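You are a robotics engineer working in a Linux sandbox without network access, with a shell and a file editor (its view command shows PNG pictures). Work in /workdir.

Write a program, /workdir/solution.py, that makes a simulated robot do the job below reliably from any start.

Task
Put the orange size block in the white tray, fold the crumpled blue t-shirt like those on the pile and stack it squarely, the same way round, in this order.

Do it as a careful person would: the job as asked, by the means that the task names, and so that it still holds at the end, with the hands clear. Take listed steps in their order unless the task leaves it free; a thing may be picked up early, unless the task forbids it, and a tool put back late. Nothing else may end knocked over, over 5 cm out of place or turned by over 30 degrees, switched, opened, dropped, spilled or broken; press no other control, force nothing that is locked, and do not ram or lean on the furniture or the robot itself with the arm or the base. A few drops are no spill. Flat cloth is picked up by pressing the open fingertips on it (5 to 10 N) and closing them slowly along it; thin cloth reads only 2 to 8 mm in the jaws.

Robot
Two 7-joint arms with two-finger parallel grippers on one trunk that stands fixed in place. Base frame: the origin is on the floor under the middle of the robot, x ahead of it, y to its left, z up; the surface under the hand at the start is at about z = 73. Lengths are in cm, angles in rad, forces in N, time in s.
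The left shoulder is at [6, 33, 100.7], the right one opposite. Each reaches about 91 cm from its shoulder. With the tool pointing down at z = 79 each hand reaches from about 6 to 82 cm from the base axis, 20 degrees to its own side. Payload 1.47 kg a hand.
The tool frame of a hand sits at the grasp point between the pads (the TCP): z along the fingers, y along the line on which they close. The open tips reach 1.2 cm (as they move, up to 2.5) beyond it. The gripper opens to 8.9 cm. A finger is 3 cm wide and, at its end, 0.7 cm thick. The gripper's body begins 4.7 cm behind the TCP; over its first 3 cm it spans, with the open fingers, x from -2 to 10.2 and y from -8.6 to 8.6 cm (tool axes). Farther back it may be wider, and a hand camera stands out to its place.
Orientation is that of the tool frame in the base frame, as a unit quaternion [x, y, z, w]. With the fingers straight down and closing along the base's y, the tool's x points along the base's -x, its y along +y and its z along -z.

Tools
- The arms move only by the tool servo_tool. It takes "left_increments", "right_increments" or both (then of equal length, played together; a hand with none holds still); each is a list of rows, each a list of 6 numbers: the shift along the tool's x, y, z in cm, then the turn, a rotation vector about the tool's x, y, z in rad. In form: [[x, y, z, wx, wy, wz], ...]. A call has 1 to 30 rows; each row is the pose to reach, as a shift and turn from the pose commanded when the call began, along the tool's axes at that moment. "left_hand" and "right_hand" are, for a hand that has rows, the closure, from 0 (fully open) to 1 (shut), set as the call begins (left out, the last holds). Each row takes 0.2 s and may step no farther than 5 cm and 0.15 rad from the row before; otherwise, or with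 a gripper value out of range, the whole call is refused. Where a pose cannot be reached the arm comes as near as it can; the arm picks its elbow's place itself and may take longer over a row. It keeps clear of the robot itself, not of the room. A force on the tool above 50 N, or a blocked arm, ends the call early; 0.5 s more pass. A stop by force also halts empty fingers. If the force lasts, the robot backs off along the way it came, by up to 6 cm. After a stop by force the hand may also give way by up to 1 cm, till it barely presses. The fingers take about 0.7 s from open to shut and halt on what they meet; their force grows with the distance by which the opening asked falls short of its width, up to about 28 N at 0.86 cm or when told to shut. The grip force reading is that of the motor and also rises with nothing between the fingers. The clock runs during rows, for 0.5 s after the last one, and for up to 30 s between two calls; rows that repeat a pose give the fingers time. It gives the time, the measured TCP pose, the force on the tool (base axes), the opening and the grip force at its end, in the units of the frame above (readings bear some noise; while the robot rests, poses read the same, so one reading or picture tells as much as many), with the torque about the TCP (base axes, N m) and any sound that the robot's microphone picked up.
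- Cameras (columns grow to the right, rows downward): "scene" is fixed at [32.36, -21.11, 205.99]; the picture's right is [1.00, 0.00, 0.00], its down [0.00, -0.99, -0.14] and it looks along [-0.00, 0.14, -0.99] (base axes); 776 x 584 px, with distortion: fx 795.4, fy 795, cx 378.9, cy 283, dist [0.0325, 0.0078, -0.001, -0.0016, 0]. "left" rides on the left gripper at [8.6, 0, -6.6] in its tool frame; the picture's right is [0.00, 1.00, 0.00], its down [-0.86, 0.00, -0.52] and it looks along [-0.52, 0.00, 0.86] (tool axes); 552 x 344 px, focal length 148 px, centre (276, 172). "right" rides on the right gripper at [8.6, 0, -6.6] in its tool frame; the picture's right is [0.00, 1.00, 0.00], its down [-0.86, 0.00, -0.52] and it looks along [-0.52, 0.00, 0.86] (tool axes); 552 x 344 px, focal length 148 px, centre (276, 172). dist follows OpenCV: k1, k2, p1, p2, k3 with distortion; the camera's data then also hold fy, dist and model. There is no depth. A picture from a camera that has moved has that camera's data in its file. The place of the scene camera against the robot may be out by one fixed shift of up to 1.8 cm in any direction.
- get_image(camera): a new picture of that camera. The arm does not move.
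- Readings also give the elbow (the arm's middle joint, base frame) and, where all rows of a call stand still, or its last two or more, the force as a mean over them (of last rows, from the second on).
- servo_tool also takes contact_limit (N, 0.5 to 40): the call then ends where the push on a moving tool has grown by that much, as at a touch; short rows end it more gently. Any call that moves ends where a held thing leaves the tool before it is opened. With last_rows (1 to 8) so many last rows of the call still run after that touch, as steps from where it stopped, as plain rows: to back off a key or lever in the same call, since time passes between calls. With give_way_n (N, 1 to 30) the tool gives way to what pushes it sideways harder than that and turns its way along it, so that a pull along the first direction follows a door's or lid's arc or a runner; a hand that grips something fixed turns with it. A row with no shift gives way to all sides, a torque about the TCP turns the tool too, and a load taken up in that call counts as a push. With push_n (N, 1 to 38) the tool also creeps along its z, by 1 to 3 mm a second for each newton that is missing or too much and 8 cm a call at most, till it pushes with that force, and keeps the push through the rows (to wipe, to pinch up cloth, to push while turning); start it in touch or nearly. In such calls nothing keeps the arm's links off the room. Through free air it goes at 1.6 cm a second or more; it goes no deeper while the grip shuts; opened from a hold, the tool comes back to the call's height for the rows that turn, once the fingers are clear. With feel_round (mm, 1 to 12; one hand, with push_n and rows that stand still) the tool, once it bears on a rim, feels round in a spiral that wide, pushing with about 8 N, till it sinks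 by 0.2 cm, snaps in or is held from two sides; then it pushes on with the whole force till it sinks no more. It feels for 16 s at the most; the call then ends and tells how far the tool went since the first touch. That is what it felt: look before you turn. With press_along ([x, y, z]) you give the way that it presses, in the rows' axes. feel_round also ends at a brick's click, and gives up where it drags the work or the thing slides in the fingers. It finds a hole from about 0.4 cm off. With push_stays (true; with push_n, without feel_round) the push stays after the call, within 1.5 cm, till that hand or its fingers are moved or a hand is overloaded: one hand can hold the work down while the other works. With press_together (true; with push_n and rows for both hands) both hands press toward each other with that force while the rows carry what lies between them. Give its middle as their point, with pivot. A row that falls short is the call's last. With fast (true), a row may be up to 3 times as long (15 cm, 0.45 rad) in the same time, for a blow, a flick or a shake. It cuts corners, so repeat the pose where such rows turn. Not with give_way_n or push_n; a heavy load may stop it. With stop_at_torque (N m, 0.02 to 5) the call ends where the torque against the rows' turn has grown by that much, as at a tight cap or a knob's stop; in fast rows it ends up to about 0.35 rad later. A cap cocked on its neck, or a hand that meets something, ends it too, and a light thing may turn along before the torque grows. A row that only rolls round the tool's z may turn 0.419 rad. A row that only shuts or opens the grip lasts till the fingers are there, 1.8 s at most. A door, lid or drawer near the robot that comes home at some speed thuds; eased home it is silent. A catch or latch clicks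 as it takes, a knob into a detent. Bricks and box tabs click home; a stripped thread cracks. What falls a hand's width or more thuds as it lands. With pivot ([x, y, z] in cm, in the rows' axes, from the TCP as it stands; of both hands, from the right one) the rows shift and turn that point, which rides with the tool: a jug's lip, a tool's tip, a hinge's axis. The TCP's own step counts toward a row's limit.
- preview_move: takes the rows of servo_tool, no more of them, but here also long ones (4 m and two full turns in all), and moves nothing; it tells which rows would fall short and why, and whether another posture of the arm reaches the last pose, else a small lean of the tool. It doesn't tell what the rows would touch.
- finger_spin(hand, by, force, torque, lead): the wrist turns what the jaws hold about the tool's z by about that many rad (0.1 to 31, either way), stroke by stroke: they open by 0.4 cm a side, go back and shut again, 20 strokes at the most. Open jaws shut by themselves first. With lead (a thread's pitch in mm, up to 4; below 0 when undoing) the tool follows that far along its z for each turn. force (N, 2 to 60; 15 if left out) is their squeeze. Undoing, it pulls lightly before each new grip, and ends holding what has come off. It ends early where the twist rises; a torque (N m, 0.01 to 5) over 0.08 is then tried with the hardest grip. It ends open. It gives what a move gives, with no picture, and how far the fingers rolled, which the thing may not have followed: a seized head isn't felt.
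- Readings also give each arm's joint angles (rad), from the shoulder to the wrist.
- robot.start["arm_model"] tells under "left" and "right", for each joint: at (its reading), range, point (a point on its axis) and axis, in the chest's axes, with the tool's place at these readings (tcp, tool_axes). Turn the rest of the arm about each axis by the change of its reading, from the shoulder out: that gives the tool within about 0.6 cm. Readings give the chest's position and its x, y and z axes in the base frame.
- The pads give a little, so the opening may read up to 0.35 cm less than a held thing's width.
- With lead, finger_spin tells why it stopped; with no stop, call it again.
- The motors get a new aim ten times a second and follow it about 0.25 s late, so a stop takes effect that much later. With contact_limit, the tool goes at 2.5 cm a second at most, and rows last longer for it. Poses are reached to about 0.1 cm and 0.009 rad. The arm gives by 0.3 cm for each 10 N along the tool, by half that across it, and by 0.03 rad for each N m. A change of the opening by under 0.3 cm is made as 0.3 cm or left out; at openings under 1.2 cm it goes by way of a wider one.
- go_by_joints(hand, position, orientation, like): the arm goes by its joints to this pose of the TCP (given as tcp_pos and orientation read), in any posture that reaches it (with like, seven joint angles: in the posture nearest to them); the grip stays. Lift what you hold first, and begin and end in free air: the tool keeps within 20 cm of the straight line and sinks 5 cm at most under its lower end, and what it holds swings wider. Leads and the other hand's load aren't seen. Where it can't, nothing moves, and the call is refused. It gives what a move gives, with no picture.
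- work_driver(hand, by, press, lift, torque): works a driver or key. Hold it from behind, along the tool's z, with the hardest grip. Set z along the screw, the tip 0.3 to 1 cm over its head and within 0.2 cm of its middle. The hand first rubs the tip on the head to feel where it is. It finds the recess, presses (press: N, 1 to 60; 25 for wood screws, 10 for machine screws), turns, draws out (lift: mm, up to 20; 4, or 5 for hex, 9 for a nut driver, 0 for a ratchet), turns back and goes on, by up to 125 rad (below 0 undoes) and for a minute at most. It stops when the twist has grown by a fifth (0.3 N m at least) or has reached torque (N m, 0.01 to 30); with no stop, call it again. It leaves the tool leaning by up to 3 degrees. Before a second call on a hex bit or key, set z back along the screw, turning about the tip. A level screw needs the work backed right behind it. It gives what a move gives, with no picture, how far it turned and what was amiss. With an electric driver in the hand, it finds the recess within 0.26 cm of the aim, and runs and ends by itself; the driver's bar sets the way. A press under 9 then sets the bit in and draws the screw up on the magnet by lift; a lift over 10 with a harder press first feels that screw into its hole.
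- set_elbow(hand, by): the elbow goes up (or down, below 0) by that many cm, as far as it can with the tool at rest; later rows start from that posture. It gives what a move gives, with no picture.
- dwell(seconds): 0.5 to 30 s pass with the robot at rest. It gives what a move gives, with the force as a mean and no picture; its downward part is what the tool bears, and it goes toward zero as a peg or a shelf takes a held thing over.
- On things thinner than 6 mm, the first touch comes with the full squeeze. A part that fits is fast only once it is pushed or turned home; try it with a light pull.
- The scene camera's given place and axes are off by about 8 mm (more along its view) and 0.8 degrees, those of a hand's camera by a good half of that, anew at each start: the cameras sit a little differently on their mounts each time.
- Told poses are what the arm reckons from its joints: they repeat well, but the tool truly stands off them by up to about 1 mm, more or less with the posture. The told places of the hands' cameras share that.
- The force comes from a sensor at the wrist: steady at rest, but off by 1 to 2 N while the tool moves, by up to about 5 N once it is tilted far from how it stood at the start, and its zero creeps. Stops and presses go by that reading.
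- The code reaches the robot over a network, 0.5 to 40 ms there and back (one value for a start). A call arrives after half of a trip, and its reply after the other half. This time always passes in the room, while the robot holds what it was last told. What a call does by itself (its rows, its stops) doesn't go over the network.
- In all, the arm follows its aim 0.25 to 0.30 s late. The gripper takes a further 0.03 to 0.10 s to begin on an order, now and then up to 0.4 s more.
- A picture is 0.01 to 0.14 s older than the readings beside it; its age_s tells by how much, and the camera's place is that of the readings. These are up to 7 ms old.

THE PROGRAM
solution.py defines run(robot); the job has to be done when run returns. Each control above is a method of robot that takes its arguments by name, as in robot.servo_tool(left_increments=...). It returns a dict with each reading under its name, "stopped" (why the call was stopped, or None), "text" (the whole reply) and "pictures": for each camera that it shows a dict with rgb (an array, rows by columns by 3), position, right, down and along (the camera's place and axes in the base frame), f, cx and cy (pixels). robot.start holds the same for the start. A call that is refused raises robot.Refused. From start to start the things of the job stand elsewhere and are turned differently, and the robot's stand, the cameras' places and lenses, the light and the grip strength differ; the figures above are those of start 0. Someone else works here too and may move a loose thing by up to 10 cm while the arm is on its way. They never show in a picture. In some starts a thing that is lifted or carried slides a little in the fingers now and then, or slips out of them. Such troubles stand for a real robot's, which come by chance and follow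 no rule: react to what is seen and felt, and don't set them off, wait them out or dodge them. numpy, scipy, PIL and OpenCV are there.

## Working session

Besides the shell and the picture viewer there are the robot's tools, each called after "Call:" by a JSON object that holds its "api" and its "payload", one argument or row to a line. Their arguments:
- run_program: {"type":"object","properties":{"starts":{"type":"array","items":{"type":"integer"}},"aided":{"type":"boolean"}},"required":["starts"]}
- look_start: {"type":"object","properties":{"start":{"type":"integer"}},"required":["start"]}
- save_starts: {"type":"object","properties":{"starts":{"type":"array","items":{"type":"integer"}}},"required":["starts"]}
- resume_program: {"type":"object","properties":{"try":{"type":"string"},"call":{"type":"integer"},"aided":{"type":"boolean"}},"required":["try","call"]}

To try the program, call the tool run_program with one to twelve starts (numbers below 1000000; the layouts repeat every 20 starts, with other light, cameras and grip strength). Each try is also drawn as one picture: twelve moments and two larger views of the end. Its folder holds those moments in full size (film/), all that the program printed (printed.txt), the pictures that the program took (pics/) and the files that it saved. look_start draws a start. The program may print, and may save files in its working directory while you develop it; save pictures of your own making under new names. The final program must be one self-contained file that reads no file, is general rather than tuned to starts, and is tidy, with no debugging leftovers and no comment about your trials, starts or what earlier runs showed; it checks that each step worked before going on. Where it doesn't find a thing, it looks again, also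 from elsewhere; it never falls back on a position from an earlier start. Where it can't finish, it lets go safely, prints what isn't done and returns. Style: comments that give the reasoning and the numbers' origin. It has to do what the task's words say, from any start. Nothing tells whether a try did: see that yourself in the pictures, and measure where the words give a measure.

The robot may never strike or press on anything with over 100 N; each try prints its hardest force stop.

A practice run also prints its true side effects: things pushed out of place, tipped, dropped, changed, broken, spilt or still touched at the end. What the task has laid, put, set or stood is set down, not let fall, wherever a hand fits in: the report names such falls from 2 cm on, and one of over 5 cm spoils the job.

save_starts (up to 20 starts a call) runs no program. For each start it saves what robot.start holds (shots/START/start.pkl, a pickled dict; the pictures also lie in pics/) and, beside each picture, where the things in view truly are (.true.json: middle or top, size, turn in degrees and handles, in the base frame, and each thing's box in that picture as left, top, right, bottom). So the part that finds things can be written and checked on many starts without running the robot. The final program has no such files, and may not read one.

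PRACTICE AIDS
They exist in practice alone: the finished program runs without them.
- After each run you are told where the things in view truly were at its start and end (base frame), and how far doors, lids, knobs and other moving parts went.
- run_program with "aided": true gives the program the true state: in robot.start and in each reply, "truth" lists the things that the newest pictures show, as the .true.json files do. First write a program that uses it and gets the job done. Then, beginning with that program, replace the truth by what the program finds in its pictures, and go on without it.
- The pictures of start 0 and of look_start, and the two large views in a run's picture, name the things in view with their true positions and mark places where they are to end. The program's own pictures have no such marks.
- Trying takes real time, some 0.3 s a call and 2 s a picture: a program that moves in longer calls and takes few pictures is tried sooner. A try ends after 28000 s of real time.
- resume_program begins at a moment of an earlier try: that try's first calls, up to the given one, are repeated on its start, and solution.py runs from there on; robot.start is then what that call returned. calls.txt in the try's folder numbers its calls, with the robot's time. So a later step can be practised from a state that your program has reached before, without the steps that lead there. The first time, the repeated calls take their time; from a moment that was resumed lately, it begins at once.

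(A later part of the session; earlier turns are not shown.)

```bash
cd /workdir; ls; cat dev/main.py
```

```text
__pycache__
dev
pics
runs
shots
solution.py
start0
"""Put the size block in the tray, then fold the crumpled t-shirt and stack it on the pile.

The shirt is shaken out by hanging it from points of its outline and laying it down again, until
it lies flat, face down, with its collar towards the robot. Its sides are folded in, the hem is
folded up to the shoulders, and the packet is lifted by that fold and laid on the pile, which
turns it face up with the collar away from the robot. Lengths are in cm, angles in degrees.
"""
import cv2
import numpy as np
from scipy.ndimage import gaussian_filter1d, map_coordinates
from scipy.optimize import least_squares
from scipy.spatial.transform import Rotation

TABLE = 73.0
SHOULDER = {'left': np.array([6., 33., 100.7]), 'right': np.array([6., -33., 100.7])}
MIRROR = {'left': 1, 'right': -1}  # the right arm's joints count the other way round
TIP = 2.5            # nearly shut fingertips stand this far beyond the TCP
OPENING = 8.9
MIDDLE = -30.        # y of the middle of the bare table, between the two piles
NEAR, FAR = 25., 71.  # x of the table's near edge and of the end of its bare part
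LEFT = 21.           # y of the table's left edge

# The shirt's pattern, measured flat: (way from the neck points towards the hem, way sideways).
LENGTH, HALF_WIDTH = 43.5, 16.25
NECKLINE = [(1.3, 7), (0, 5.4), (1.1, 3.8), (1.6, 0), (1.1, -3.8), (0, -5.4), (1.3, -7)]
SHOULDERS = [(3.7, 11.7), *NECKLINE, (3.7, -11.7)]
HEM = [(31, -HALF_WIDTH), (LENGTH, -HALF_WIDTH), (LENGTH, HALF_WIDTH), (31, HALF_WIDTH)]
# A shirt of the pile, in the same coordinates.
FOLDED_LENGTH, FOLDED_HALF_WIDTH, FOLDED_HEIGHT = 22.9, 9.45, 2.1
FOLDED = [(FOLDED_LENGTH, -FOLDED_HALF_WIDTH), (FOLDED_LENGTH, FOLDED_HALF_WIDTH),
          (2.5, FOLDED_HALF_WIDTH), *NECKLINE, (2.5, -FOLDED_HALF_WIDTH), (FOLDED_LENGTH - 1, -FOLDED_HALF_WIDTH)]
BLOCK_SIZE, BLOCK_HEIGHT = (7., 3.5), 2.8
TRAY_SIZE, TRAY_HEIGHT = (20., 10.), 2.2


class Setback(Exception):
    """A step did not work; the caller looks again and goes on from what it sees."""


def unit(angle):
    return np.array([np.cos(np.radians(angle)), np.sin(np.radians(angle))])


def heading(vector):
    return np.degrees(np.arctan2(vector[1], vector[0]))


def wrap(angle, period=360.):
    return (angle + period / 2) % period - period / 2


def norm(vector):
    return np.linalg.norm(vector, axis=-1)


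# ---------------------------------------------------------------------------------------- arms
# A hand's stance is [x, y, z of the fingertips, facing, lean x, lean y]. Facing is the heading of
# the camera's side, so the fingers close across it; lean (rad) is where the fingers point.

def bearing(hand, point):
    return heading(np.asarray(point[:2]) - SHOULDER[hand][:2])


def tool_axes(facing, lean):
    turn = Rotation.from_rotvec([lean[1], -lean[0], 0]) * Rotation.from_euler('z', facing, degrees=True)
    return turn.as_matrix() @ np.diag([1., -1., -1.])


def stance(hand, tip, facing, tilt=0., level=False):
    """The stance whose fingers tilt towards the camera's side as asked, and lean further only as far as
    reach demands; level keeps both fingertips equally high."""
    way = bearing(hand, tip)
    if level:
        way = facing if np.cos(np.radians(facing - way)) > 0 else facing + 180
    for angle in np.radians(np.arange(0, 82, 2)):
        lean = angle * unit(way) + np.radians(tilt) * unit(facing)
        along = tool_axes(facing, lean)[:, 2]
        # The wrist joint lies 24.7 behind the TCP and 7.6 off its axis; 62 leaves the elbow bent.
        gap = SHOULDER[hand] - (np.asarray(tip) - (TIP + 24.7) * along)
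        if np.hypot(gap @ along, norm(np.cross(gap, along)) - 7.6) < 62:
            break
    # The lowest corner of the gripper's body must stay above the table.
    if tip[2] + (tool_axes(facing, lean) @ [10.2, 0, -4.7 - TIP])[2] < TABLE + 1.5:
        raise Setback(f'the {hand} hand cannot reach there')
    # A leaning finger meets the table with its edge, which lies lower than its middle.
    return np.array([*tip[:2], tip[2] + 1.2 * np.sin(norm(lean)), facing, *lean])


class Hands:
    REST = {'left': (38., 28., 101.), 'right': (52., MIDDLE - 1, 110.5)}

    def __init__(self, robot):
        self.robot, self.now = robot, robot.start

    def pose(self, hand):
        return np.array(self.now[hand + '_tcp_pos']), Rotation.from_quat(self.now[hand + '_orientation']).as_matrix()

    def stance(self, hand):
        tcp, axes = self.pose(hand)
        along = axes[:, 2]
        lean = unit(heading(along)) * np.arccos(min(1, -along[2]))
        facing = -heading(tool_axes(0, lean).T @ axes[:, 0])
        # The last joint tells which way round the wrist is wound.
        wound = bearing(hand, tcp) + MIRROR[hand] * np.degrees(self.now[hand + '_joint angles'][6])
        return np.array([*(tcp + TIP * along), wound + wrap(facing - wound), *lean])

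    def gap(self, hand):
        return self.now[hand + '_finger_gap']

    def raised(self, hand, by):
        return self.stance(hand) + [0, 0, by, 0, 0, 0]

    def move(self, paths, step=4.5, gap=None, **options):
        """Take the hands together through their lists of stances; gap sets the jaws at the outset."""
        rows = {hand: [self.stance(hand)] for hand in paths}
        for goals in zip(*paths.values()):
            ways = [goal - rows[hand][-1] for hand, goal in zip(paths, goals)]
            turns = [np.hypot(np.radians(way[3]), norm(way[4:])) for way in ways]
            count = int(np.ceil(max(*(norm(way[:3]) / step for way in ways), max(turns) / .135, 1e-6)))
            for hand, goal in zip(paths, goals):
                rows[hand] += list(np.linspace(rows[hand][-1], goal, count + 1)[1:])
        for first in range(1, len(rows[hand]), 30):
            order = dict(options)
            for hand in paths:
                tcp, axes = self.pose(hand)
                order[hand + '_increments'] = increments = []
                for row in rows[hand][first:first + 30]:
                    goal = tool_axes(row[3], row[4:])
                    shift = axes.T @ (row[:3] - TIP * goal[:, 2] - tcp)
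                    increments.append([*shift.tolist(), *Rotation.from_matrix(axes.T @ goal).as_rotvec().tolist()])
                if gap is not None:
                    order[hand + '_hand'] = 1 - gap / OPENING
            self.now = self.robot.servo_tool(**order)
            if 'contact_limit' in options:
                continue
            if self.now['stopped']:
                raise Setback(self.now['stopped'])
            for hand in paths:
                if norm(self.stance(hand)[:3] - rows[hand][first:first + 30][-1][:3]) > 2.5:
                    raise Setback(f'the {hand} arm fell short')

    def jaws(self, hands, gap, rows=1, **options):
        for hand in hands:
            options.update({hand + '_increments': [[0.] * 6] * rows, hand + '_hand': 1 - gap / OPENING})
        self.now = self.robot.servo_tool(**options)

    def resting(self, hand):
        return stance(hand, self.REST[hand], bearing(hand, self.REST[hand]))

    def unwind(self, hand):
        """Go to rest by the joints, elbow up and wrist in the middle of its range."""
        rest = self.resting(hand)
        axes = tool_axes(rest[3], rest[4:])
        self.now = self.robot.go_by_joints(
            hand=hand, position=(rest[:3] - TIP * axes[:, 2]).tolist(),
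            orientation=Rotation.from_matrix(axes).as_quat().tolist(),
            like=[-MIRROR[hand] * float(np.radians(rest[3])), .1, 0, 1.4, 0, 1.3, 0])

    def withdraw(self):
        """Both hands to rest, straight up at first; the right camera then overlooks the table."""
        paths = {}
        for hand in SHOULDER:
            here, rest = self.stance(hand), self.resting(hand)
            if norm(here[:3] - rest[:3]) > 2 or abs(here[3] - rest[3]) > 5:
                paths[hand] = [self.raised(hand, np.clip(TABLE + 12 - here[2], 0, 9)), rest]
        if paths:
            self.move(paths)
        # Left to itself an elbow drifts inwards from move to move, until the arms are in each other's way.
        for hand in paths:
            if abs(self.now[hand + '_joint angles'][2]) > .85:
                self.unwind(hand)

    def let_go(self):
        """Lower whatever is still held to the table, open, and come to rest in a known posture."""
        holding = [hand for hand in SHOULDER if .05 < self.gap(hand) < 1.5]
        try:
            if holding:
                self.move({hand: [stance(hand, [*self.stance(hand)[:2], TABLE + 8], self.stance(hand)[3])]
                           for hand in holding})
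        except Setback:
            pass
        self.jaws(SHOULDER, 4.)
        try:
            self.withdraw()
        except Setback:
            pass
        for hand in SHOULDER:
            self.unwind(hand)

    def look(self, hand):
        return self.robot.get_image(camera=hand)['pictures'][hand]

    def pinch(self, spots, gap=3.5, surface=TABLE, thickness=.7):
        """Pinch up cloth at spots, {hand: (xy, facing, tilt)}: press with 7 N and shut while pressing."""
        over = {hand: stance(hand, [*xy, surface + thickness], *turn, level=True) for hand, (xy, *turn) in spots.items()}
        self.move({hand: [goal + [0, 0, 9, 0, 0, 0], goal] for hand, goal in over.items()}, gap=gap)
        # The tool goes no deeper while the jaws shut, so the push has to be there beforehand.
        for _ in range(4):
            self.jaws(spots, gap, rows=3, push_n=7)
            if all(-self.pose(hand)[1][:, 2] @ self.now[hand + '_force'] > 5 for hand in spots):
                break
        self.jaws(spots, 0, rows=2, push_n=7)
        self.check_hold(spots)

    def check_hold(self, hands):
        # Empty jaws read 0, a single layer reads 0.1 or more.
        for hand in hands:
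            if self.gap(hand) < .05:
                raise Setback(f'the {hand} hand holds no cloth')

    def carry(self, paths, step=4.):
        self.move(paths, step, gap=0)
        self.check_hold(paths)


# -------------------------------------------------------------------------------------- seeing

class TopView:
    """A hand camera's picture, redrawn as a map of the level z, in colours relative to the table's."""
    CELL = .25
    X, Y = np.meshgrid(np.arange(10, 95, CELL), np.arange(-75, 35, CELL))

    def __init__(self, picture, z):
        ray = np.stack([self.X, self.Y, np.full_like(self.X, z)], -1) - picture['position']
        depth = np.maximum(ray @ np.array(picture['along']), .1)
        column = picture['cx'] + picture['f'] * (ray @ np.array(picture['right'])) / depth - .5
        row = picture['cy'] + picture['f'] * (ray @ np.array(picture['down'])) / depth - .5
        self.rgb = cv2.remap(picture['rgb'], column.astype(np.float32), row.astype(np.float32), cv2.INTER_CUBIC)
        colour = cv2.GaussianBlur(self.rgb.astype(np.float32), (0, 0), .7) + 5
        # Most of what is bright and pale in front of the robot is the table.
        pale = (colour.min(-1) > 70) & (colour.max(-1) < 1.5 * colour.min(-1))
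        pale &= (self.X > NEAR) & (self.X < 85) & (self.Y < LEFT)
        if pale.sum() < 200:
            raise Setback('the table is not in view')
        self.red, self.green, self.blue = np.moveaxis(colour / np.median(colour[pale], 0), -1, 0)
        # Log of blue over red: 0 on the table, 0.1 on the tray, 0.95 on the shirts, -1.5 on the block.
        self.tint = np.log(self.blue / self.red)
        self.cloth = (self.tint > .33) & (self.blue > 1.18 * self.green) & (self.blue > .2)

    @classmethod
    def place(cls, cells):
        return np.asarray(cells) * cls.CELL + [cls.X[0, 0], cls.Y[0, 0]]

    @classmethod
    def cell(cls, points):
        return (np.asarray(points) - [cls.X[0, 0], cls.Y[0, 0]]) / cls.CELL

    @classmethod
    def within(cls, frame, along, across):
        """Mask of the cells that lie in the given ranges of a frame's coordinates."""
        u, v = np.moveaxis(frame.local(np.stack([cls.X, cls.Y], -1)), -1, 0)
        return (u > along[0]) & (u < along[1]) & (v > across[0]) & (v < across[1])

    def shows_print(self, frame):
        """The white print lies on the chest, 9 to 16 from the neck, and covers some 25 square cm."""
        chest = self.within(frame, (8, 17), (-6.5, 6.5))
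        return np.sum(self.red[chest] > 1.8 * np.percentile(self.red[chest], 40)) * self.CELL ** 2 > 6


class Frame:
    """Where a pattern lies on the table, and how far (rms) the outline strays from it."""

    def __init__(self, origin, angle, misfit=0.):
        self.origin, self.angle, self.misfit = np.asarray(origin, float), wrap(angle), misfit
        self.axes = np.array([unit(angle), unit(angle + 90)])

    def world(self, points):
        return self.origin + np.asarray(points) @ self.axes

    def local(self, points):
        return (np.asarray(points) - self.origin) @ self.axes.T


def resample(points, step):
    points = np.asarray(points, float)
    way = np.r_[0, np.cumsum(norm(np.diff(points, axis=0)))]
    return np.stack([np.interp(np.arange(0, way[-1], step), way, axis) for axis in points.T], -1)


class Patch:
    """The largest patch of a mask, with its outline in anticlockwise steps of 0.5 cm."""
    STEP = .5

    def __init__(self, mask, name, least_area):
        mask = cv2.morphologyEx(mask.astype(np.uint8), cv2.MORPH_OPEN, np.ones((2, 2), np.uint8), anchor=(0, 0))
        contours = cv2.findContours(mask, cv2.RETR_EXTERNAL, cv2.CHAIN_APPROX_NONE)[0]
        contour = max(contours, key=cv2.contourArea, default=np.zeros((1, 1, 2), np.int32))
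        self.area = cv2.contourArea(contour) * TopView.CELL ** 2
        if self.area < least_area:
            raise Setback(f'the {name} is not in view')
        if cv2.contourArea(contour, oriented=True) < 0:
            contour = contour[::-1]
        filled = cv2.drawContours(np.zeros_like(mask), [contour], -1, 1, -1)
        self.points = TopView.place(np.argwhere(filled)[:, ::-1])
        self.middle = self.points.mean(0)
        line = gaussian_filter1d(TopView.place(contour[:, 0]), 1, axis=0, mode='wrap')
        self.outline = resample(np.vstack([line, line[:1]]), self.STEP)
        depth = [cv2.distanceTransform(m, cv2.DIST_L2, cv2.DIST_MASK_PRECISE) for m in (filled, 1 - filled)]
        self.depths = cv2.GaussianBlur(depth[0] - depth[1], (0, 0), .8) * TopView.CELL

    def depth(self, points):
        """How far points lie inside the outline."""
        return map_coordinates(self.depths, TopView.cell(points).T[::-1], order=1, mode='nearest')

    def refine(self, frame, *patterns):
        model = np.vstack([resample(pattern, self.STEP) for pattern in patterns])
        best = least_squares(lambda p: self.depth(Frame(p[:2], p[2]).world(model)), [*frame.origin, frame.angle],
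                             loss='soft_l1', f_scale=.4, x_scale=[1, 1, 5], max_nfev=25)
        return Frame(best.x[:2], best.x[2], np.sqrt(np.mean(best.fun ** 2)))

    def matches(self, pattern, count=4):
< truncated lines 320-501 >
...LDED_LENGTH + 8), (-25, FOLDED_HALF_WIDTH + 2.5))
        return view, Patch(view.cloth & ~pile, 'crumpled shirt', 60)

    # ---- spreading the shirt

    def streak(self, spot, facing, surface=TABLE):
        """Hang the shirt from one point and draw it out across the table: the far end is then a corner."""
        own = bearing('right', spot)
        facing = own + wrap(facing - own, 180)
        self.hands.pinch({'right': (spot, facing)}, 4, surface, 1.2)
        # No two points of the shirt lie more than 49 apart.
        start, end = np.array([57., -11.]), np.array([37., -53.])
        path = [self.hands.raised('right', 12), stance('right', [*(spot + start) / 2, TABLE + 45], 20),
                stance('right', [*start, TABLE + 51], 20), stance('right', [*start, TABLE + 48], 20),
                stance('right', [*(start + end) / 2, TABLE + 25], 20), stance('right', [*end, TABLE + 2.5], 20)]
        self.hands.carry({'right': path}, 4.5)
        self.hands.jaws(['right'], 4)

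    @staticmethod
    def reaches(left, right):
        """Whether the left hand reaches its point and the arms stay 11 apart, seen from above."""
        arm = np.linspace(SHOULDER['right'][:2], right, 30)
        other = np.linspace(SHOULDER['left'][:2], left, 30)
        return norm(left - SHOULDER['left'][:2]) < 82 and norm(arm[:, None] - other).min() > 11

    def share(self, points):
        """Two points in the order in which the left and the right hand can take them, if they can."""
        pairs = sorted([points, points[::-1]], key=lambda pair: -pair[0][1])
        return next((pair for pair in pairs if self.reaches(*pair)), None)

    def hold(self, left, right, drop, end_turn=-90.):
        """Pinch two points and hang the shirt from them. Returns a function that gives both stances for
        the middle of the hands, their height and the heading from the left hand to the right one."""
        span, turn = norm(right - left), -90 + wrap(heading(right - left) + 90)
        # The jaws close across the line between the hands. The left camera faces the right hand, which lets
        # that arm lean far; the right one faces it too unless that would wind up the wrist or is too tight.
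        back = 180 if span > 26 and max(turn, end_turn) < -50 or turn < -130 else 0
        # Far out, the left hand has to face nearly the way it leans.
        own = bearing('left', left)
        skew = np.clip(turn, own - 17, own + 17) - turn if norm(left - SHOULDER['left'][:2]) > 64 else 0
        skew *= turn > -150
        self.hands.pinch({'left': (left, turn + skew), 'right': (right, turn + back)})

        def both(middle, height, turn, skew=0.):
            half = unit(turn) * span / 2
            return (stance('left', [*(middle - half), TABLE + height], turn + skew),
                    stance('right', [*(middle + half), TABLE + height], turn + back))

        start, goal = (left + right) / 2, np.array([44., MIDDLE + 3])
        self.follow([both(start, 10, turn, skew)] +
                    [both(start + f * (goal - start), 10 + f * (drop - 5), turn + f * (end_turn - turn), (1 - f) * skew)
                     for f in (.33, .67, 1)])
        return both

    def follow(self, pairs, step=4.):
        self.hands.carry({'left': [pair[0] for pair in pairs], 'right': [pair[1] for pair in pairs]}, step)

    def lay(self, left, right, drop, start, way):
        """Hang the shirt from two points and lay it from x = start, away from the robot (way 1) or towards
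        it (-1). The hands sink as fast as they go on, so the cloth is neither dragged nor doubled."""
        both = self.hold(left, right, drop)
        heights = [drop + 4, drop + 1, *np.linspace(drop - 1, 2.5, 5), 1.2]
        ways = [0, 0, *np.linspace(2.5, drop - .5, 5), drop + 1.5]
        self.follow([both(np.array([start + way * x, MIDDLE]), height, -90) for x, height in zip(ways, heights)])
        self.hands.jaws(SHOULDER, 4)
        return np.array([start + way * ways[-1], MIDDLE])

    # Each of the next three notes where the hands let go, headed the way in which the hem is to be expected.

    def stretch(self, left, right, way):
        # Between points as far apart as the sleeves' ends the shirt hangs only 32 deep.
        drop = np.interp(norm(left - right), (32, 43), (LENGTH - 4, 32))
        self.laid = Frame(self.lay(left, right, drop, (NEAR + FAR) / 2 - way * (drop + 1.5) / 2, way), 90 + 90 * way)

    def lay_from_hem(self, left, right):
        self.laid = Frame(self.lay(left, right, LENGTH - 2, FAR - 1, -1), 180)

    def quarter_turn(self, left, right):
        """Half of the way of a far hem to the near side. The hands cannot cross, so they put it down on the
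        left, nearly along x, where either hand reaches either corner and they can change places."""
        both = self.hold(left, right, LENGTH - 2, end_turn=-45)
        way = [(-27, 42, -45), (-30, 30, -45), (-29, 17, -40), (-19, 5, -15), (-13, 1.2, -10)]
        self.follow([both(np.array([44, y]), height, turn) for y, height, turn in way])
        self.hands.jaws(SHOULDER, 4)
        self.laid = Frame([44, -13], 80)

    def find_hem(self, shirt):
        """The shirt's frame as its hem gives it. Where one is expected, a corner may be tucked under."""
        if shirt.area < 700:
            return None
        if self.laid:
            beyond = self.laid.local(shirt.outline)[:, 0].max()
            hem = shirt.refine(Frame(self.laid.world([beyond - LENGTH, 0]), self.laid.angle), HEM)
            if hem.misfit < 1.7 and abs(wrap(hem.angle - self.laid.angle)) < 10:
                return hem
        hem = shirt.matches(HEM)[0]
        return hem if hem.misfit < .6 else None

    @staticmethod
    def hem_spots(shirt, hem):
        return [shirt.inside(shirt.farthest(hem.axes.T @ (1, side), hem.world([LENGTH, side * HALF_WIDTH])), 3.7)
                for side in (-1, 1)]

    def side_spots(self, shirt):
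        """Two corners that lie opposite have been laid down, so a third one sticks out at the side. With
        the farther of the two it makes a side of the shirt, mostly the one from sleeve to sleeve."""
        aside = self.laid.local(shirt.outline)[:, 0]
        tips = [shirt.farthest(self.laid.axes.T @ (-.7, side)) for side in (1, -1)]
        pairs = [(point, tip) for point in shirt.outline[aside > .8 * aside.max()] for tip in tips]
        return [shirt.inside(point) for point in max(pairs, key=lambda pair: norm(pair[0] - pair[1]))]

    @staticmethod
    def flat_frame(shirt, hem):
        """The shirt's frame if the hem is whole, the neck lies where it belongs and both sleeves are out."""
        neck = shirt.refine(hem, SHOULDERS)
        along, across = hem.local(neck.origin)
        frame = Frame(neck.origin, heading(hem.world([LENGTH, 0]) - neck.origin))
        sideways = frame.local(shirt.outline)[:, 1]
        note('flat?', neck.misfit, hem.misfit, along, across, neck.origin, neck.angle, hem.angle, sideways.max(), sideways.min())
        if neck.misfit < .45 and hem.misfit < .8 and -2 < along < 3.5 and abs(across) < 3 \
                and min(sideways.max(), -sideways.min()) > HALF_WIDTH + 2:
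            return frame
        return None

    @staticmethod
    def sleeve_spots(shirt, hem):
        return [shirt.inside(shirt.farthest(hem.axes.T @ (-.4, side))) for side in (1, -1)]

    def next_move(self, view, shirt, done):
        """The name of the move that brings the shirt nearer to lying flat, and its arguments.

        The rim of cloth beyond a pinch stays doubled back if the shirt turns over in the hands. It falls
        out of a sleeve but stays in a hem, so the shirt is only ever turned over by its sleeves."""
        hem = self.find_hem(shirt)
        if hem:
            corners, sleeves = self.hem_spots(shirt, hem), self.share(self.sleeve_spots(shirt, hem))
            face_up = view.shows_print(hem)
            flat = done[-1] == 'lay_from_hem' and face_up and self.flat_frame(shirt, hem)
            if flat:
                return 'flat', flat
            if done[-12:].count('lay_from_hem') > 3 and 'streak' not in done[-12:] or done[-2:] == ['setback'] * 2:
                return None
            if done[-1] == 'lay_from_hem':
                return sleeves and ('stretch', *sleeves, 1 if face_up else -1)
            if self.reaches(*corners):
                return 'lay_from_hem', *corners
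            if self.reaches(*corners[::-1]):
                return 'quarter_turn', *corners[::-1]
            return sleeves and ('stretch', *sleeves, 1)
        if done[-1] == 'streak':
            ends = shirt.ends()
            # Opposite corners lie 43 to 49 apart; if a second streak is no longer, a shorter one has to do.
            long = norm(ends[0] - ends[1]) > (36 if done[-2] == 'streak' else 42)
            spots = long and self.share([shirt.inside(end, 3.5) for end in ends])
            return spots and ('stretch', *spots, 1)
        if done[-1] == 'stretch' and done[-3:] != ['stretch'] * 3:
            spots = self.share(self.side_spots(shirt))
            return spots and ('stretch', *spots, 1)
        return None

    def fresh_start(self, shirt, done):
        """Where to take the shirt for a streak. After a streak that is its free end, on the left."""
        ends = shirt.ends()
        tip = max(ends, key=lambda end: end[1]) if done[-1] == 'streak' else ends[0]
        if done[-3:] == ['streak'] * 3 or done[-2:] == ['setback'] * 2:
            tip = shirt.farthest(unit(self.random.uniform(0, 360)))
        # A rounded fold rolls away from under the fingers, so after a miss they go farther in.
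        return 'streak', shirt.inside(tip, 7 if done[-1] == 'setback' else 3), heading(tip - shirt.inside(tip, 9))

    def spread(self, done=None):
        """Handle the shirt until it lies flat, face up, collar far. Returns its frame."""
        done = done or ['start']
        for _ in range(13):
            view, shirt = self.survey()
            move = self.next_move(view, shirt, done) or self.fresh_start(shirt, done)
            hem = self.find_hem(shirt) or shirt.matches(HEM)[0]; note('spread', move[0], f'hem {hem.misfit:.2f} ends {norm(np.subtract(*shirt.ends())):.1f} area {shirt.area:.0f}', view=view, lines=[hem.world(SHOULDERS), hem.world(HEM)], marks=[m for m in move if isinstance(m, np.ndarray)])
            if move[0] == 'flat':
                return move[1]
            self.laid = None
            try:
                getattr(self, move[0])(*move[1:])
                done.append(move[0])
            except (Setback, self.refused) as setback:
                note('SETBACK', setback)
                self.hands.let_go()
                done.append('setback')
        raise Setback('the shirt would not lie flat')

    # ---- folding

    def track(self, frame, *sides):
        """Look again and follow the shirt by its neck and by those sides that are not folded yet."""
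        view, shirt = self.survey()
        seams = [[(24, side * HALF_WIDTH), (40, side * HALF_WIDTH)] for side in sides]
        found = shirt.refine(frame, NECKLINE, *seams)
        note('track', found.origin, found.angle, found.misfit, view=view, lines=[found.world(NECKLINE)])
        if found.misfit > .6 or norm(found.origin - frame.origin) > 5:
            raise Setback('the collar is out of place')
        return view, shirt, found if sides else Frame(found.origin, frame.angle)

    def tuck(self, shirt, frame, goal, crease, way):
        """Fold one side under: pinch both ends of the crease, lift it till the side hangs down, and lay it
        back. The way gives (cm outward of the crease's place in the goal frame, height)."""
        hem = min(frame.local(shirt.points)[:, 0].max() - 2.4, frame.origin[0] - NEAR - 2)
        # The left hand tilts to stay clear of the right arm; the right camera keeps away from the far things.
        grips = {'left': (hem, -40, 30), 'right': (3.8, 163, 0)}
        self.hands.pinch({hand: (frame.world([along, crease]), *turn) for hand, (along, *turn) in grips.items()})
        side = np.sign(crease)
        self.hands.carry({hand: [self.hands.raised(hand, 3) + [*(-2 * side * frame.axes[1]), 0, 0, 0, 0]] +
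                                [stance(hand, [*goal.world([along, crease + side * out]), TABLE + height], *turn)
                                 for out, height in way] for hand, (along, *turn) in grips.items()}, 2.5)
        self.hands.look('left'); self.hands.look('right')
        self.hands.jaws(SHOULDER, 3.5)

    def fold_sides(self, frame):
        _, shirt, frame = self.track(frame, 1, -1)
        goal = Frame([NEAR + LENGTH + .5, -19.5], 180)
        self.tuck(shirt, frame, goal, -7.4, [(-17, 18.5), (-16, 18.5), (-9, 9), (-4, 4.5), (-1.5, 2.5), (0, 1.4)])
        _, shirt, frame = self.track(goal, 1)
        note('half', [shirt.edge(frame, along, -1) for along in (5, 10, 15, 20, 25, 30, 35, 40)])
        self.tuck(shirt, frame, frame, 8.2, [(-8, 10), (-16, 15), (-16.5, 14.5), (-12, 9), (-7, 4.5), (-3, 2.5), (-.5, 1.4)])
        return frame

    def stack(self, frame):
        self.hands.withdraw()
        self.pile = self.locate_pile()[2]
        view, shirt, frame = self.track(frame)
        edges = np.array([[shirt.edge(frame, along, side) for along in (5, 10, 15, 20, 25, 30, 35, 40)] for side in (-1, 1)])
        note('strip', frame.origin, edges.round(1).tolist())
        spots = [frame.world([21.8, side * (shirt.edge(frame, 21.8, side) - 2.4)]) for side in (-1, 1)]
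        self.hands.pinch({'left': (spots[0], 90, -8), 'right': (spots[1], -90, -8)}, 4, thickness=1.5)
        span = norm(spots[0] - spots[1])

        def both(middle, z, angle):
            return [stance(hand, [*(middle + unit(angle + turn) * span / 2), z], angle + turn, -8)
                    for hand, turn in (('left', 90), ('right', -90))]

        start, angle, top = np.mean(spots, 0), wrap(self.pile.angle + 180), self.pile_top
        self.follow([both(start, TABLE + 24, 0), both(self.pile.world([-1.5, 0]), top + 23, angle)], 4)
        self.follow([both(self.pile.world([along, 0]), top + height, angle)
                     for along, height in ((-1.5, 20.5), (2, 18), (9, 12), (15.6, 6), (19.6, 3), (20.6, 2))], 2.5)
        self.hands.jaws(SHOULDER, 3.5)
        self.hands.withdraw()
        self.pile_top += 2.5
        self.locate_pile()

    def do(self):
        if not self.put_block_in_tray():
            return 'the block is not in the tray and the shirt is not folded'
        self.hands.unwind('right')
        self.hands.withdraw()
        self.pile = self.locate_pile()[2]
        self.stack(self.fold_sides(self.spread()))
        self.hands.withdraw()
        return None


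def run(robot):
    job = Job(robot)
    try:
        left_over = job.do()
    except (Setback, robot.Refused) as setback:
        left_over = f'the shirt is not stacked: {setback}'
        job.hands.let_go()
    if left_over:
        print('Not done:', left_over)
```

```bash
cd /workdir; cat dev/build.sh; cat dev/e8.py; cat dev/tail.py; cat dev/ed.py
```

```text
#!/bin/bash
cd /workdir/dev; cat main.py tail.py $1 > ../solution.py; python3 -m py_compile ../solution.py; date
def _entry(robot):
    job = Job(robot); job.pile = Frame([52.8, 9.9], -178.)
    try:
        view, shirt = job.survey(); hem = job.find_hem(shirt)
        job.stretch(*job.share(job.sleeve_spots(shirt, hem)), 1)
        job.stack(job.fold_sides(job.spread(['streak', 'stretch'])))
    except Setback as e: note('SETBACK', e); job.hands.let_go(); note('end', view=job.survey()[0])
    job.hands.withdraw()

# ---- dev hooks
import time as _time
_T0 = _time.time(); _N = [0]; _S = {}
def _fmt(a):
    if isinstance(a, (float, np.floating)): return f'{a:.2f}'
    if isinstance(a, np.ndarray): return str(np.round(a, 1).tolist())
    if isinstance(a, (list, tuple)): return '[' + ', '.join(_fmt(x) for x in a) + ']'
    return str(a)
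def _log(*a):
    with open('log.txt', 'a') as f: f.write(' '.join(_fmt(x) for x in a) + '\n')
def note(*a, view=None, lines=(), marks=()):
    tag = ''
    if view is not None:
        tag = f'v{_N[0]:02d}'; _N[0] += 1
        im = np.ascontiguousarray(view.rgb[..., ::-1])
        cv2.imwrite(f'raw_{tag}.png', im[::-1])
        im = cv2.resize(im, None, fx=2, fy=2, interpolation=cv2.INTER_CUBIC)
        for l, c in zip(lines, [(0, 255, 255), (0, 0, 255), (0, 255, 0)]):
            cv2.polylines(im, [np.round(TopView.cell(l) * 2 + .5).astype(np.int32)], False, c, 1, cv2.LINE_AA)
        for m in marks or ():
            cv2.circle(im, tuple(np.round(TopView.cell(m) * 2 + .5).astype(int).tolist()), 4, (255, 0, 255), -1)
        cv2.imwrite(f'{tag}.png', im[::-1])
        t = [t for t in _S.get('truth') or [] if t['name'] == 'blue t-shirt']
        if t: _log('    truth', {k: t[0][k] for k in ('own_corners', 'neck', 'lies_open', 'top_z')})
    _log('##', tag, f"t={_S.get('t', 0):.0f} call={_S.get('n', 0)} real={_time.time() - _T0:.0f}", *a)
class _Spy:
    def __init__(s, robot): s.r = robot; s.start = robot.start; s.Refused = robot.Refused
    def __getattr__(s, name):
        def f(**kw):
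            try: r = getattr(s.r, name)(**kw)
            except s.Refused as e:
                _log('  REFUSED', name, e); raise
            _S['n'] = _S.get('n', 0) + 1
            if 'time_s' in r: _S['t'] = r['time_s']
            if name == 'get_image': _S['truth'] = r.get('truth')
            else:
                hs = [h for h in ('left', 'right') if h + '_increments' in kw or kw.get('hand') == h]
                n = max([len(kw.get(h + '_increments', [])) for h in hs] + [0])
                _log(f"  {_S['n']} {r['time_s']:.1f} {name[:5]} n={n}", *[k for k in kw if k in ('push_n', 'contact_limit')], *[f"{h[0].upper()} {r[h + '_tcp_pos']} F={r[h + '_force']} g={r[h + '_finger_gap']} j={np.round(r[h + '_joint angles'], 1).tolist()}" for h in hs], 'STOP ' + str(r['stopped']) if r['stopped'] else '')
            return r
        return f
_run = run
def run(robot):
    import traceback
    try: _entry(_Spy(robot))
    except Exception: _log(traceback.format_exc())
    _log('END', f"t={_S.get('t', 0):.0f} real={_time.time() - _T0:.0f}")
_entry = _run
s=open('/workdir/dev/main.py').read()
def rep(a,b):
    global s
    assert s.count(a)==1,(s.count(a),a); s=s.replace(a,b)
def between(a,b,new):
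    global s
    i=s.index(a); j=s.index(b,i); s=s[:i]+new+s[j:]
def save(): open('/workdir/dev/main.py','w').write(s)
```

```bash
cd /workdir; sed -n 315,505p dev/main.py
```

```text
        starts = np.arange(len(line))
        stretches = line[(starts[:, None] + np.arange(len(model))) % len(line)]
        middles = stretches.mean(1)
        turns = np.exp(1j * np.angle((stretches - middles[:, None]) @ np.conj(model - model.mean())))
        origins = middles - turns * model.mean()
        errors = np.mean(abs(stretches - origins[:, None] - turns[:, None] * model) ** 2, 1)
        dips = starts[(errors <= np.roll(errors, 1)) & (errors < np.roll(errors, -1))]
        frames = [self.refine(Frame([origins[i].real, origins[i].imag], np.angle(turns[i], deg=True)), pattern)
                  for i in dips[np.argsort(errors[dips])][:count]]
        return sorted(frames, key=lambda frame: frame.misfit)

    def farthest(self, way, near=None, radius=4.):
        """The point of the outline that lies farthest along a direction, if asked only near a point."""
        line = self.outline
        if near is not None:
            distance = norm(line - near)
            line = line[distance < max(radius, distance.min() + 1)]
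        return line[np.argmax(line @ way)]

    def ends(self):
        """The point of the outline farthest from the middle, and the one farthest from that."""
        first = self.outline[np.argmax(norm(self.outline - self.middle))]
        return first, self.outline[np.argmax(norm(self.outline - first))]

    def inside(self, point, radius=3.):
        """The middle of the cloth round a point of the outline: near the edge, and safely on the cloth."""
        return self.points[norm(self.points - point) < radius].mean(0)

    def edge(self, frame, along, side):
        """How far the patch reaches to one side of a frame's axis, at some way along it."""
        local = frame.local(self.points)
        band = local[abs(local[:, 0] - along) < .75, 1]
        if not len(band):
            raise Setback('the shirt is shorter than it should be')
        return np.percentile(side * band, 99.5) + TopView.CELL / 2


def find_block(view):
    """The orange patch whose size is nearest the block's; glare pales it, so its colour is judged loosely."""
    orange = (view.tint < -.25) & (view.red > .45) & (view.red > 1.15 * view.green)
    best = (3., None)
    for contour in cv2.findContours(orange.astype(np.uint8), cv2.RETR_EXTERNAL, cv2.CHAIN_APPROX_NONE)[0]:
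        middle, size, angle = cv2.minAreaRect(view.place(contour[:, 0]).astype(np.float32))
        error = norm(np.sort(size)[::-1] - BLOCK_SIZE)
        if error < best[0] and middle[0] > NEAR - 3:
            best = (error, Frame(middle, angle if size[0] > size[1] else angle + 90))
    if best[1] is None:
        raise Setback('the orange block is not in view')
    return best[1]


def find_tray(view):
    """The rectangle of the tray's size that covers the most white and has the most table round it."""
    visible = (view.blue > .55) & (abs(view.tint - .05) < .15) & (view.X > NEAR) & (view.Y < LEFT)
    white = np.where(visible, np.clip((view.tint - .05) * 20, -1, 1), 0).astype(np.float32)
    white[(view.blue < .95) & (white > 0)] = 0
    u, v = np.meshgrid(*[np.arange(-56, 57) * view.CELL] * 2)
    best = (0, None)
    for angle in range(0, 180, 4):
        outside = (abs(Frame([0, 0], angle).local(np.stack([u, v], -1))) - np.array(TRAY_SIZE) / 2).max(-1)
        kernel = np.where(outside < 0, 1., -1. * (outside < 1.5)) * view.CELL ** 2
        score = cv2.filter2D(white, -1, kernel.astype(np.float32), borderType=cv2.BORDER_CONSTANT)
        _, top, _, cell = cv2.minMaxLoc(score)
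        if top > best[0]:
            best = (top, Frame(view.place(cell), angle))
    if best[0] < 60:
        raise Setback('the white tray is not in view')
    return best[1]


# ----------------------------------------------------------------------------------------- job

class Job:
    def __init__(self, robot):
        self.hands = Hands(robot)
        self.refused = robot.Refused
        self.pile_top = TABLE + 2 * FOLDED_HEIGHT
        self.pile = None
        self.laid = None
        self.random = np.random.default_rng(0)

    # ---- the block

    def overlook_pile(self, attempt=0):
        """A picture of the pile and the tray from the left hand, from a new place on each attempt."""
        shift = 5 * unit(120 * attempt) * (attempt > 0)
        self.hands.move({'left': [self.hands.raised('left', 4), stance('left', [*([38, 8] + shift), 105], -150)]})
        return self.hands.look('left')

    def locate_block(self, picture):
        """The block's frame and the height of what it lies on: the pile if cloth surrounds it."""
        view = TopView(picture, self.pile_top + BLOCK_HEIGHT)
        block = find_block(view)
        if view.cloth[view.within(block, (-5, 5), (-3.5, 3.5))].mean() > .15:
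            return block, self.pile_top
        return find_block(TopView(picture, TABLE + BLOCK_HEIGHT)), TABLE

    def block_in_tray(self, picture):
        tray = find_tray(TopView(picture, TABLE + TRAY_HEIGHT))
        along, across = abs(tray.local(self.locate_block(picture)[0].origin))
        return along < 6.5 and across < 3

    def move_block(self, picture):
        hands = self.hands
        block, surface = self.locate_block(picture)
        tray = find_tray(TopView(picture, TABLE + TRAY_HEIGHT))
        # Things get moved while the arm travels, so hover and look until the block lies where expected.
        for _ in range(5):
            facing = -90 + wrap(block.angle + 90, 180)
            hands.move({'left': [stance('left', [*block.origin, surface + 9], facing)]}, gap=6.5)
            aim = block
            block, surface = self.locate_block(hands.look('left'))
            if norm(block.origin - aim.origin) < 1.2 and abs(wrap(block.angle - aim.angle, 180)) < 8:
                break
        else:
            raise Setback('the block does not lie still')
        # At this opening the tips end 0.5 short of where they are when shut, so they just clear the surface.
        hands.move({'left': [stance('left', [*block.origin, surface + height], facing) for height in (4, .6)]}, 2.5)
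        hands.jaws(['left'], 0)
        if not 2.8 < hands.gap('left') < 4.2:
            raise Setback('the block is not between the jaws')
        # Carry it just clear of the pile and the rim, in case it slips.
        height = max(surface, TABLE + TRAY_HEIGHT) + 1.8
        hands.move({'left': [hands.raised('left', height - surface - .6)]}, 2)
        for _ in range(4):
            facing = -90 + wrap(tray.angle + 90, 180)
            hands.move({'left': [stance('left', [*tray.origin, height], facing)]}, 3.5)
            aim, tray = tray, find_tray(TopView(hands.look('left'), TABLE + TRAY_HEIGHT))
            note('tray', aim.origin, tray.origin, tray.angle)
            if (abs(aim.local(tray.origin)) < (4, 1.5)).all():
                break
        else:
            raise Setback('the tray does not stand still')
        if hands.gap('left') < 2.8:
            raise Setback('the block slipped out')
        hands.move({'left': [stance('left', [*aim.origin, TABLE + 2.2], facing)]}, 1.5)
        hands.move({'left': [hands.raised('left', -2.2)]}, .3, contact_limit=3)
        hands.jaws(['left'], 5.2)
        hands.move({'left': [hands.raised('left', 8)]}, 3)

    def put_block_in_tray(self):
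        picture = self.hands.look('left')
        for attempt in range(6):
            try:
                if self.block_in_tray(picture):
                    return True
                self.move_block(picture)
                picture = self.overlook_pile()
            except Setback as setback:
                note('SETBACK', setback)
                self.put_block_down()
                picture = self.overlook_pile(attempt + 1)
        return False

    def put_block_down(self):
        hands = self.hands
        if hands.stance('left')[2] < TABLE + 10:
            if hands.now['left_finger_force'] > 5 and hands.gap('left') > 2:
                hands.move({'left': [hands.raised('left', -7)]}, .4, contact_limit=3)
            hands.jaws(['left'], 6.5)
            hands.move({'left': [hands.raised('left', 6)]})

    # ---- looking at the shirts

    def locate_pile(self):
        """The frame of the top shirt, seen by the camera that also sees the packet, so its errors cancel."""
        spot = np.array([36., 4.]) if self.pile is None else self.pile.world([12, 0]) - [4, 0]
        self.hands.move({'right': [stance('right', [*spot, 107], 0)]})
        view = TopView(self.hands.look('right'), self.pile_top - 1)
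        patch = Patch(view.cloth & (view.Y > spot[1] - 22), 'pile', 300)
        frame = patch.matches(FOLDED)[0]
        note('pile', frame.origin, frame.angle, frame.misfit, view=view, lines=[frame.world(FOLDED)])
        return view, patch, frame

    def survey(self, z=TABLE + .4):
        self.hands.withdraw()
        view = TopView(self.hands.look('right'), z)
        # Seen from the side, the pile's top seems to lie farther off; its foot stands where it is.
        pile = view.within(self.pile, (-8, FOLDED_LENGTH + 8), (-25, FOLDED_HALF_WIDTH + 2.5))
        return view, Patch(view.cloth & ~pile, 'crumpled shirt', 60)

    # ---- spreading the shirt

    def streak(self, spot, facing, surface=TABLE):
        """Hang the shirt from one point and draw it out across the table: the far end is then a corner."""
        own = bearing('right', spot)
        facing = own + wrap(facing - own, 180)
        self.hands.pinch({'right': (spot, facing)}, 4, surface, 1.2)
        # No two points of the shirt lie more than 49 apart.
        start, end = np.array([57., -11.]), np.array([37., -53.])
        path = [self.hands.raised('right', 12), stance('right', [*(spot + start) / 2, TABLE + 45], 20),
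```

Call:
{"api": "resume_program", "payload": {
  "try": "020_start9",
  "call": 98,
  "aided": true
}}

```text
start 9: the program ran to its end; ended at 305 s after 29 calls; force stops 0; side effects: none; picture: runs/026_start9/film.png
truly, at the start (base frame, cm): orange size block middle [35.9, 9.2, 78.6], turned -85.0 degrees; team tee tray top [60.3, 10.2, 73.4], turned -90.0 degrees; blue t-shirt middle [47.7, -33.7, 76.2], its own corners (two of the hem, then the upper outer ends) [[56.2, -32.3, 73.2], [48.5, -34.2, 73.1], [42.9, -23.9, 73.1], [53.4, -41.1, 73.1]], the middle of its top edge [38.7, -31.0, 73.2], 20% lying open; folded blue t-shirt middle [40.6, 9.8, 76.1], turned -88.0 degrees; folded blue t-shirt middle [40.5, 9.0, 74.0], turned -90.0 degrees; white tray middle [60.3, 10.2, 74.1], turned -90.0 degrees
truly, at the end (base frame, cm): orange size block middle [59.0, 10.9, 74.8], turned -92.0 degrees; team tee tray top [60.0, 10.2, 73.4], turned -90.0 degrees; blue t-shirt middle [47.5, -31.7, 73.9], its own corners (two of the hem, then the upper outer ends) [[25.7, -19.6, 73.2], [25.5, -44.4, 73.6], [54.9, -47.3, 73.1], [58.1, -19.2, 74.1]], the middle of its top edge [67.7, -27.7, 73.2], 66% lying open; folded blue t-shirt middle [40.6, 9.8, 76.1], turned -88.0 degrees; folded blue t-shirt middle [40.5, 9.0, 74.0], turned -90.0 degrees; white tray middle [60.0, 10.2, 74.1], turned -90.0 degrees
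```

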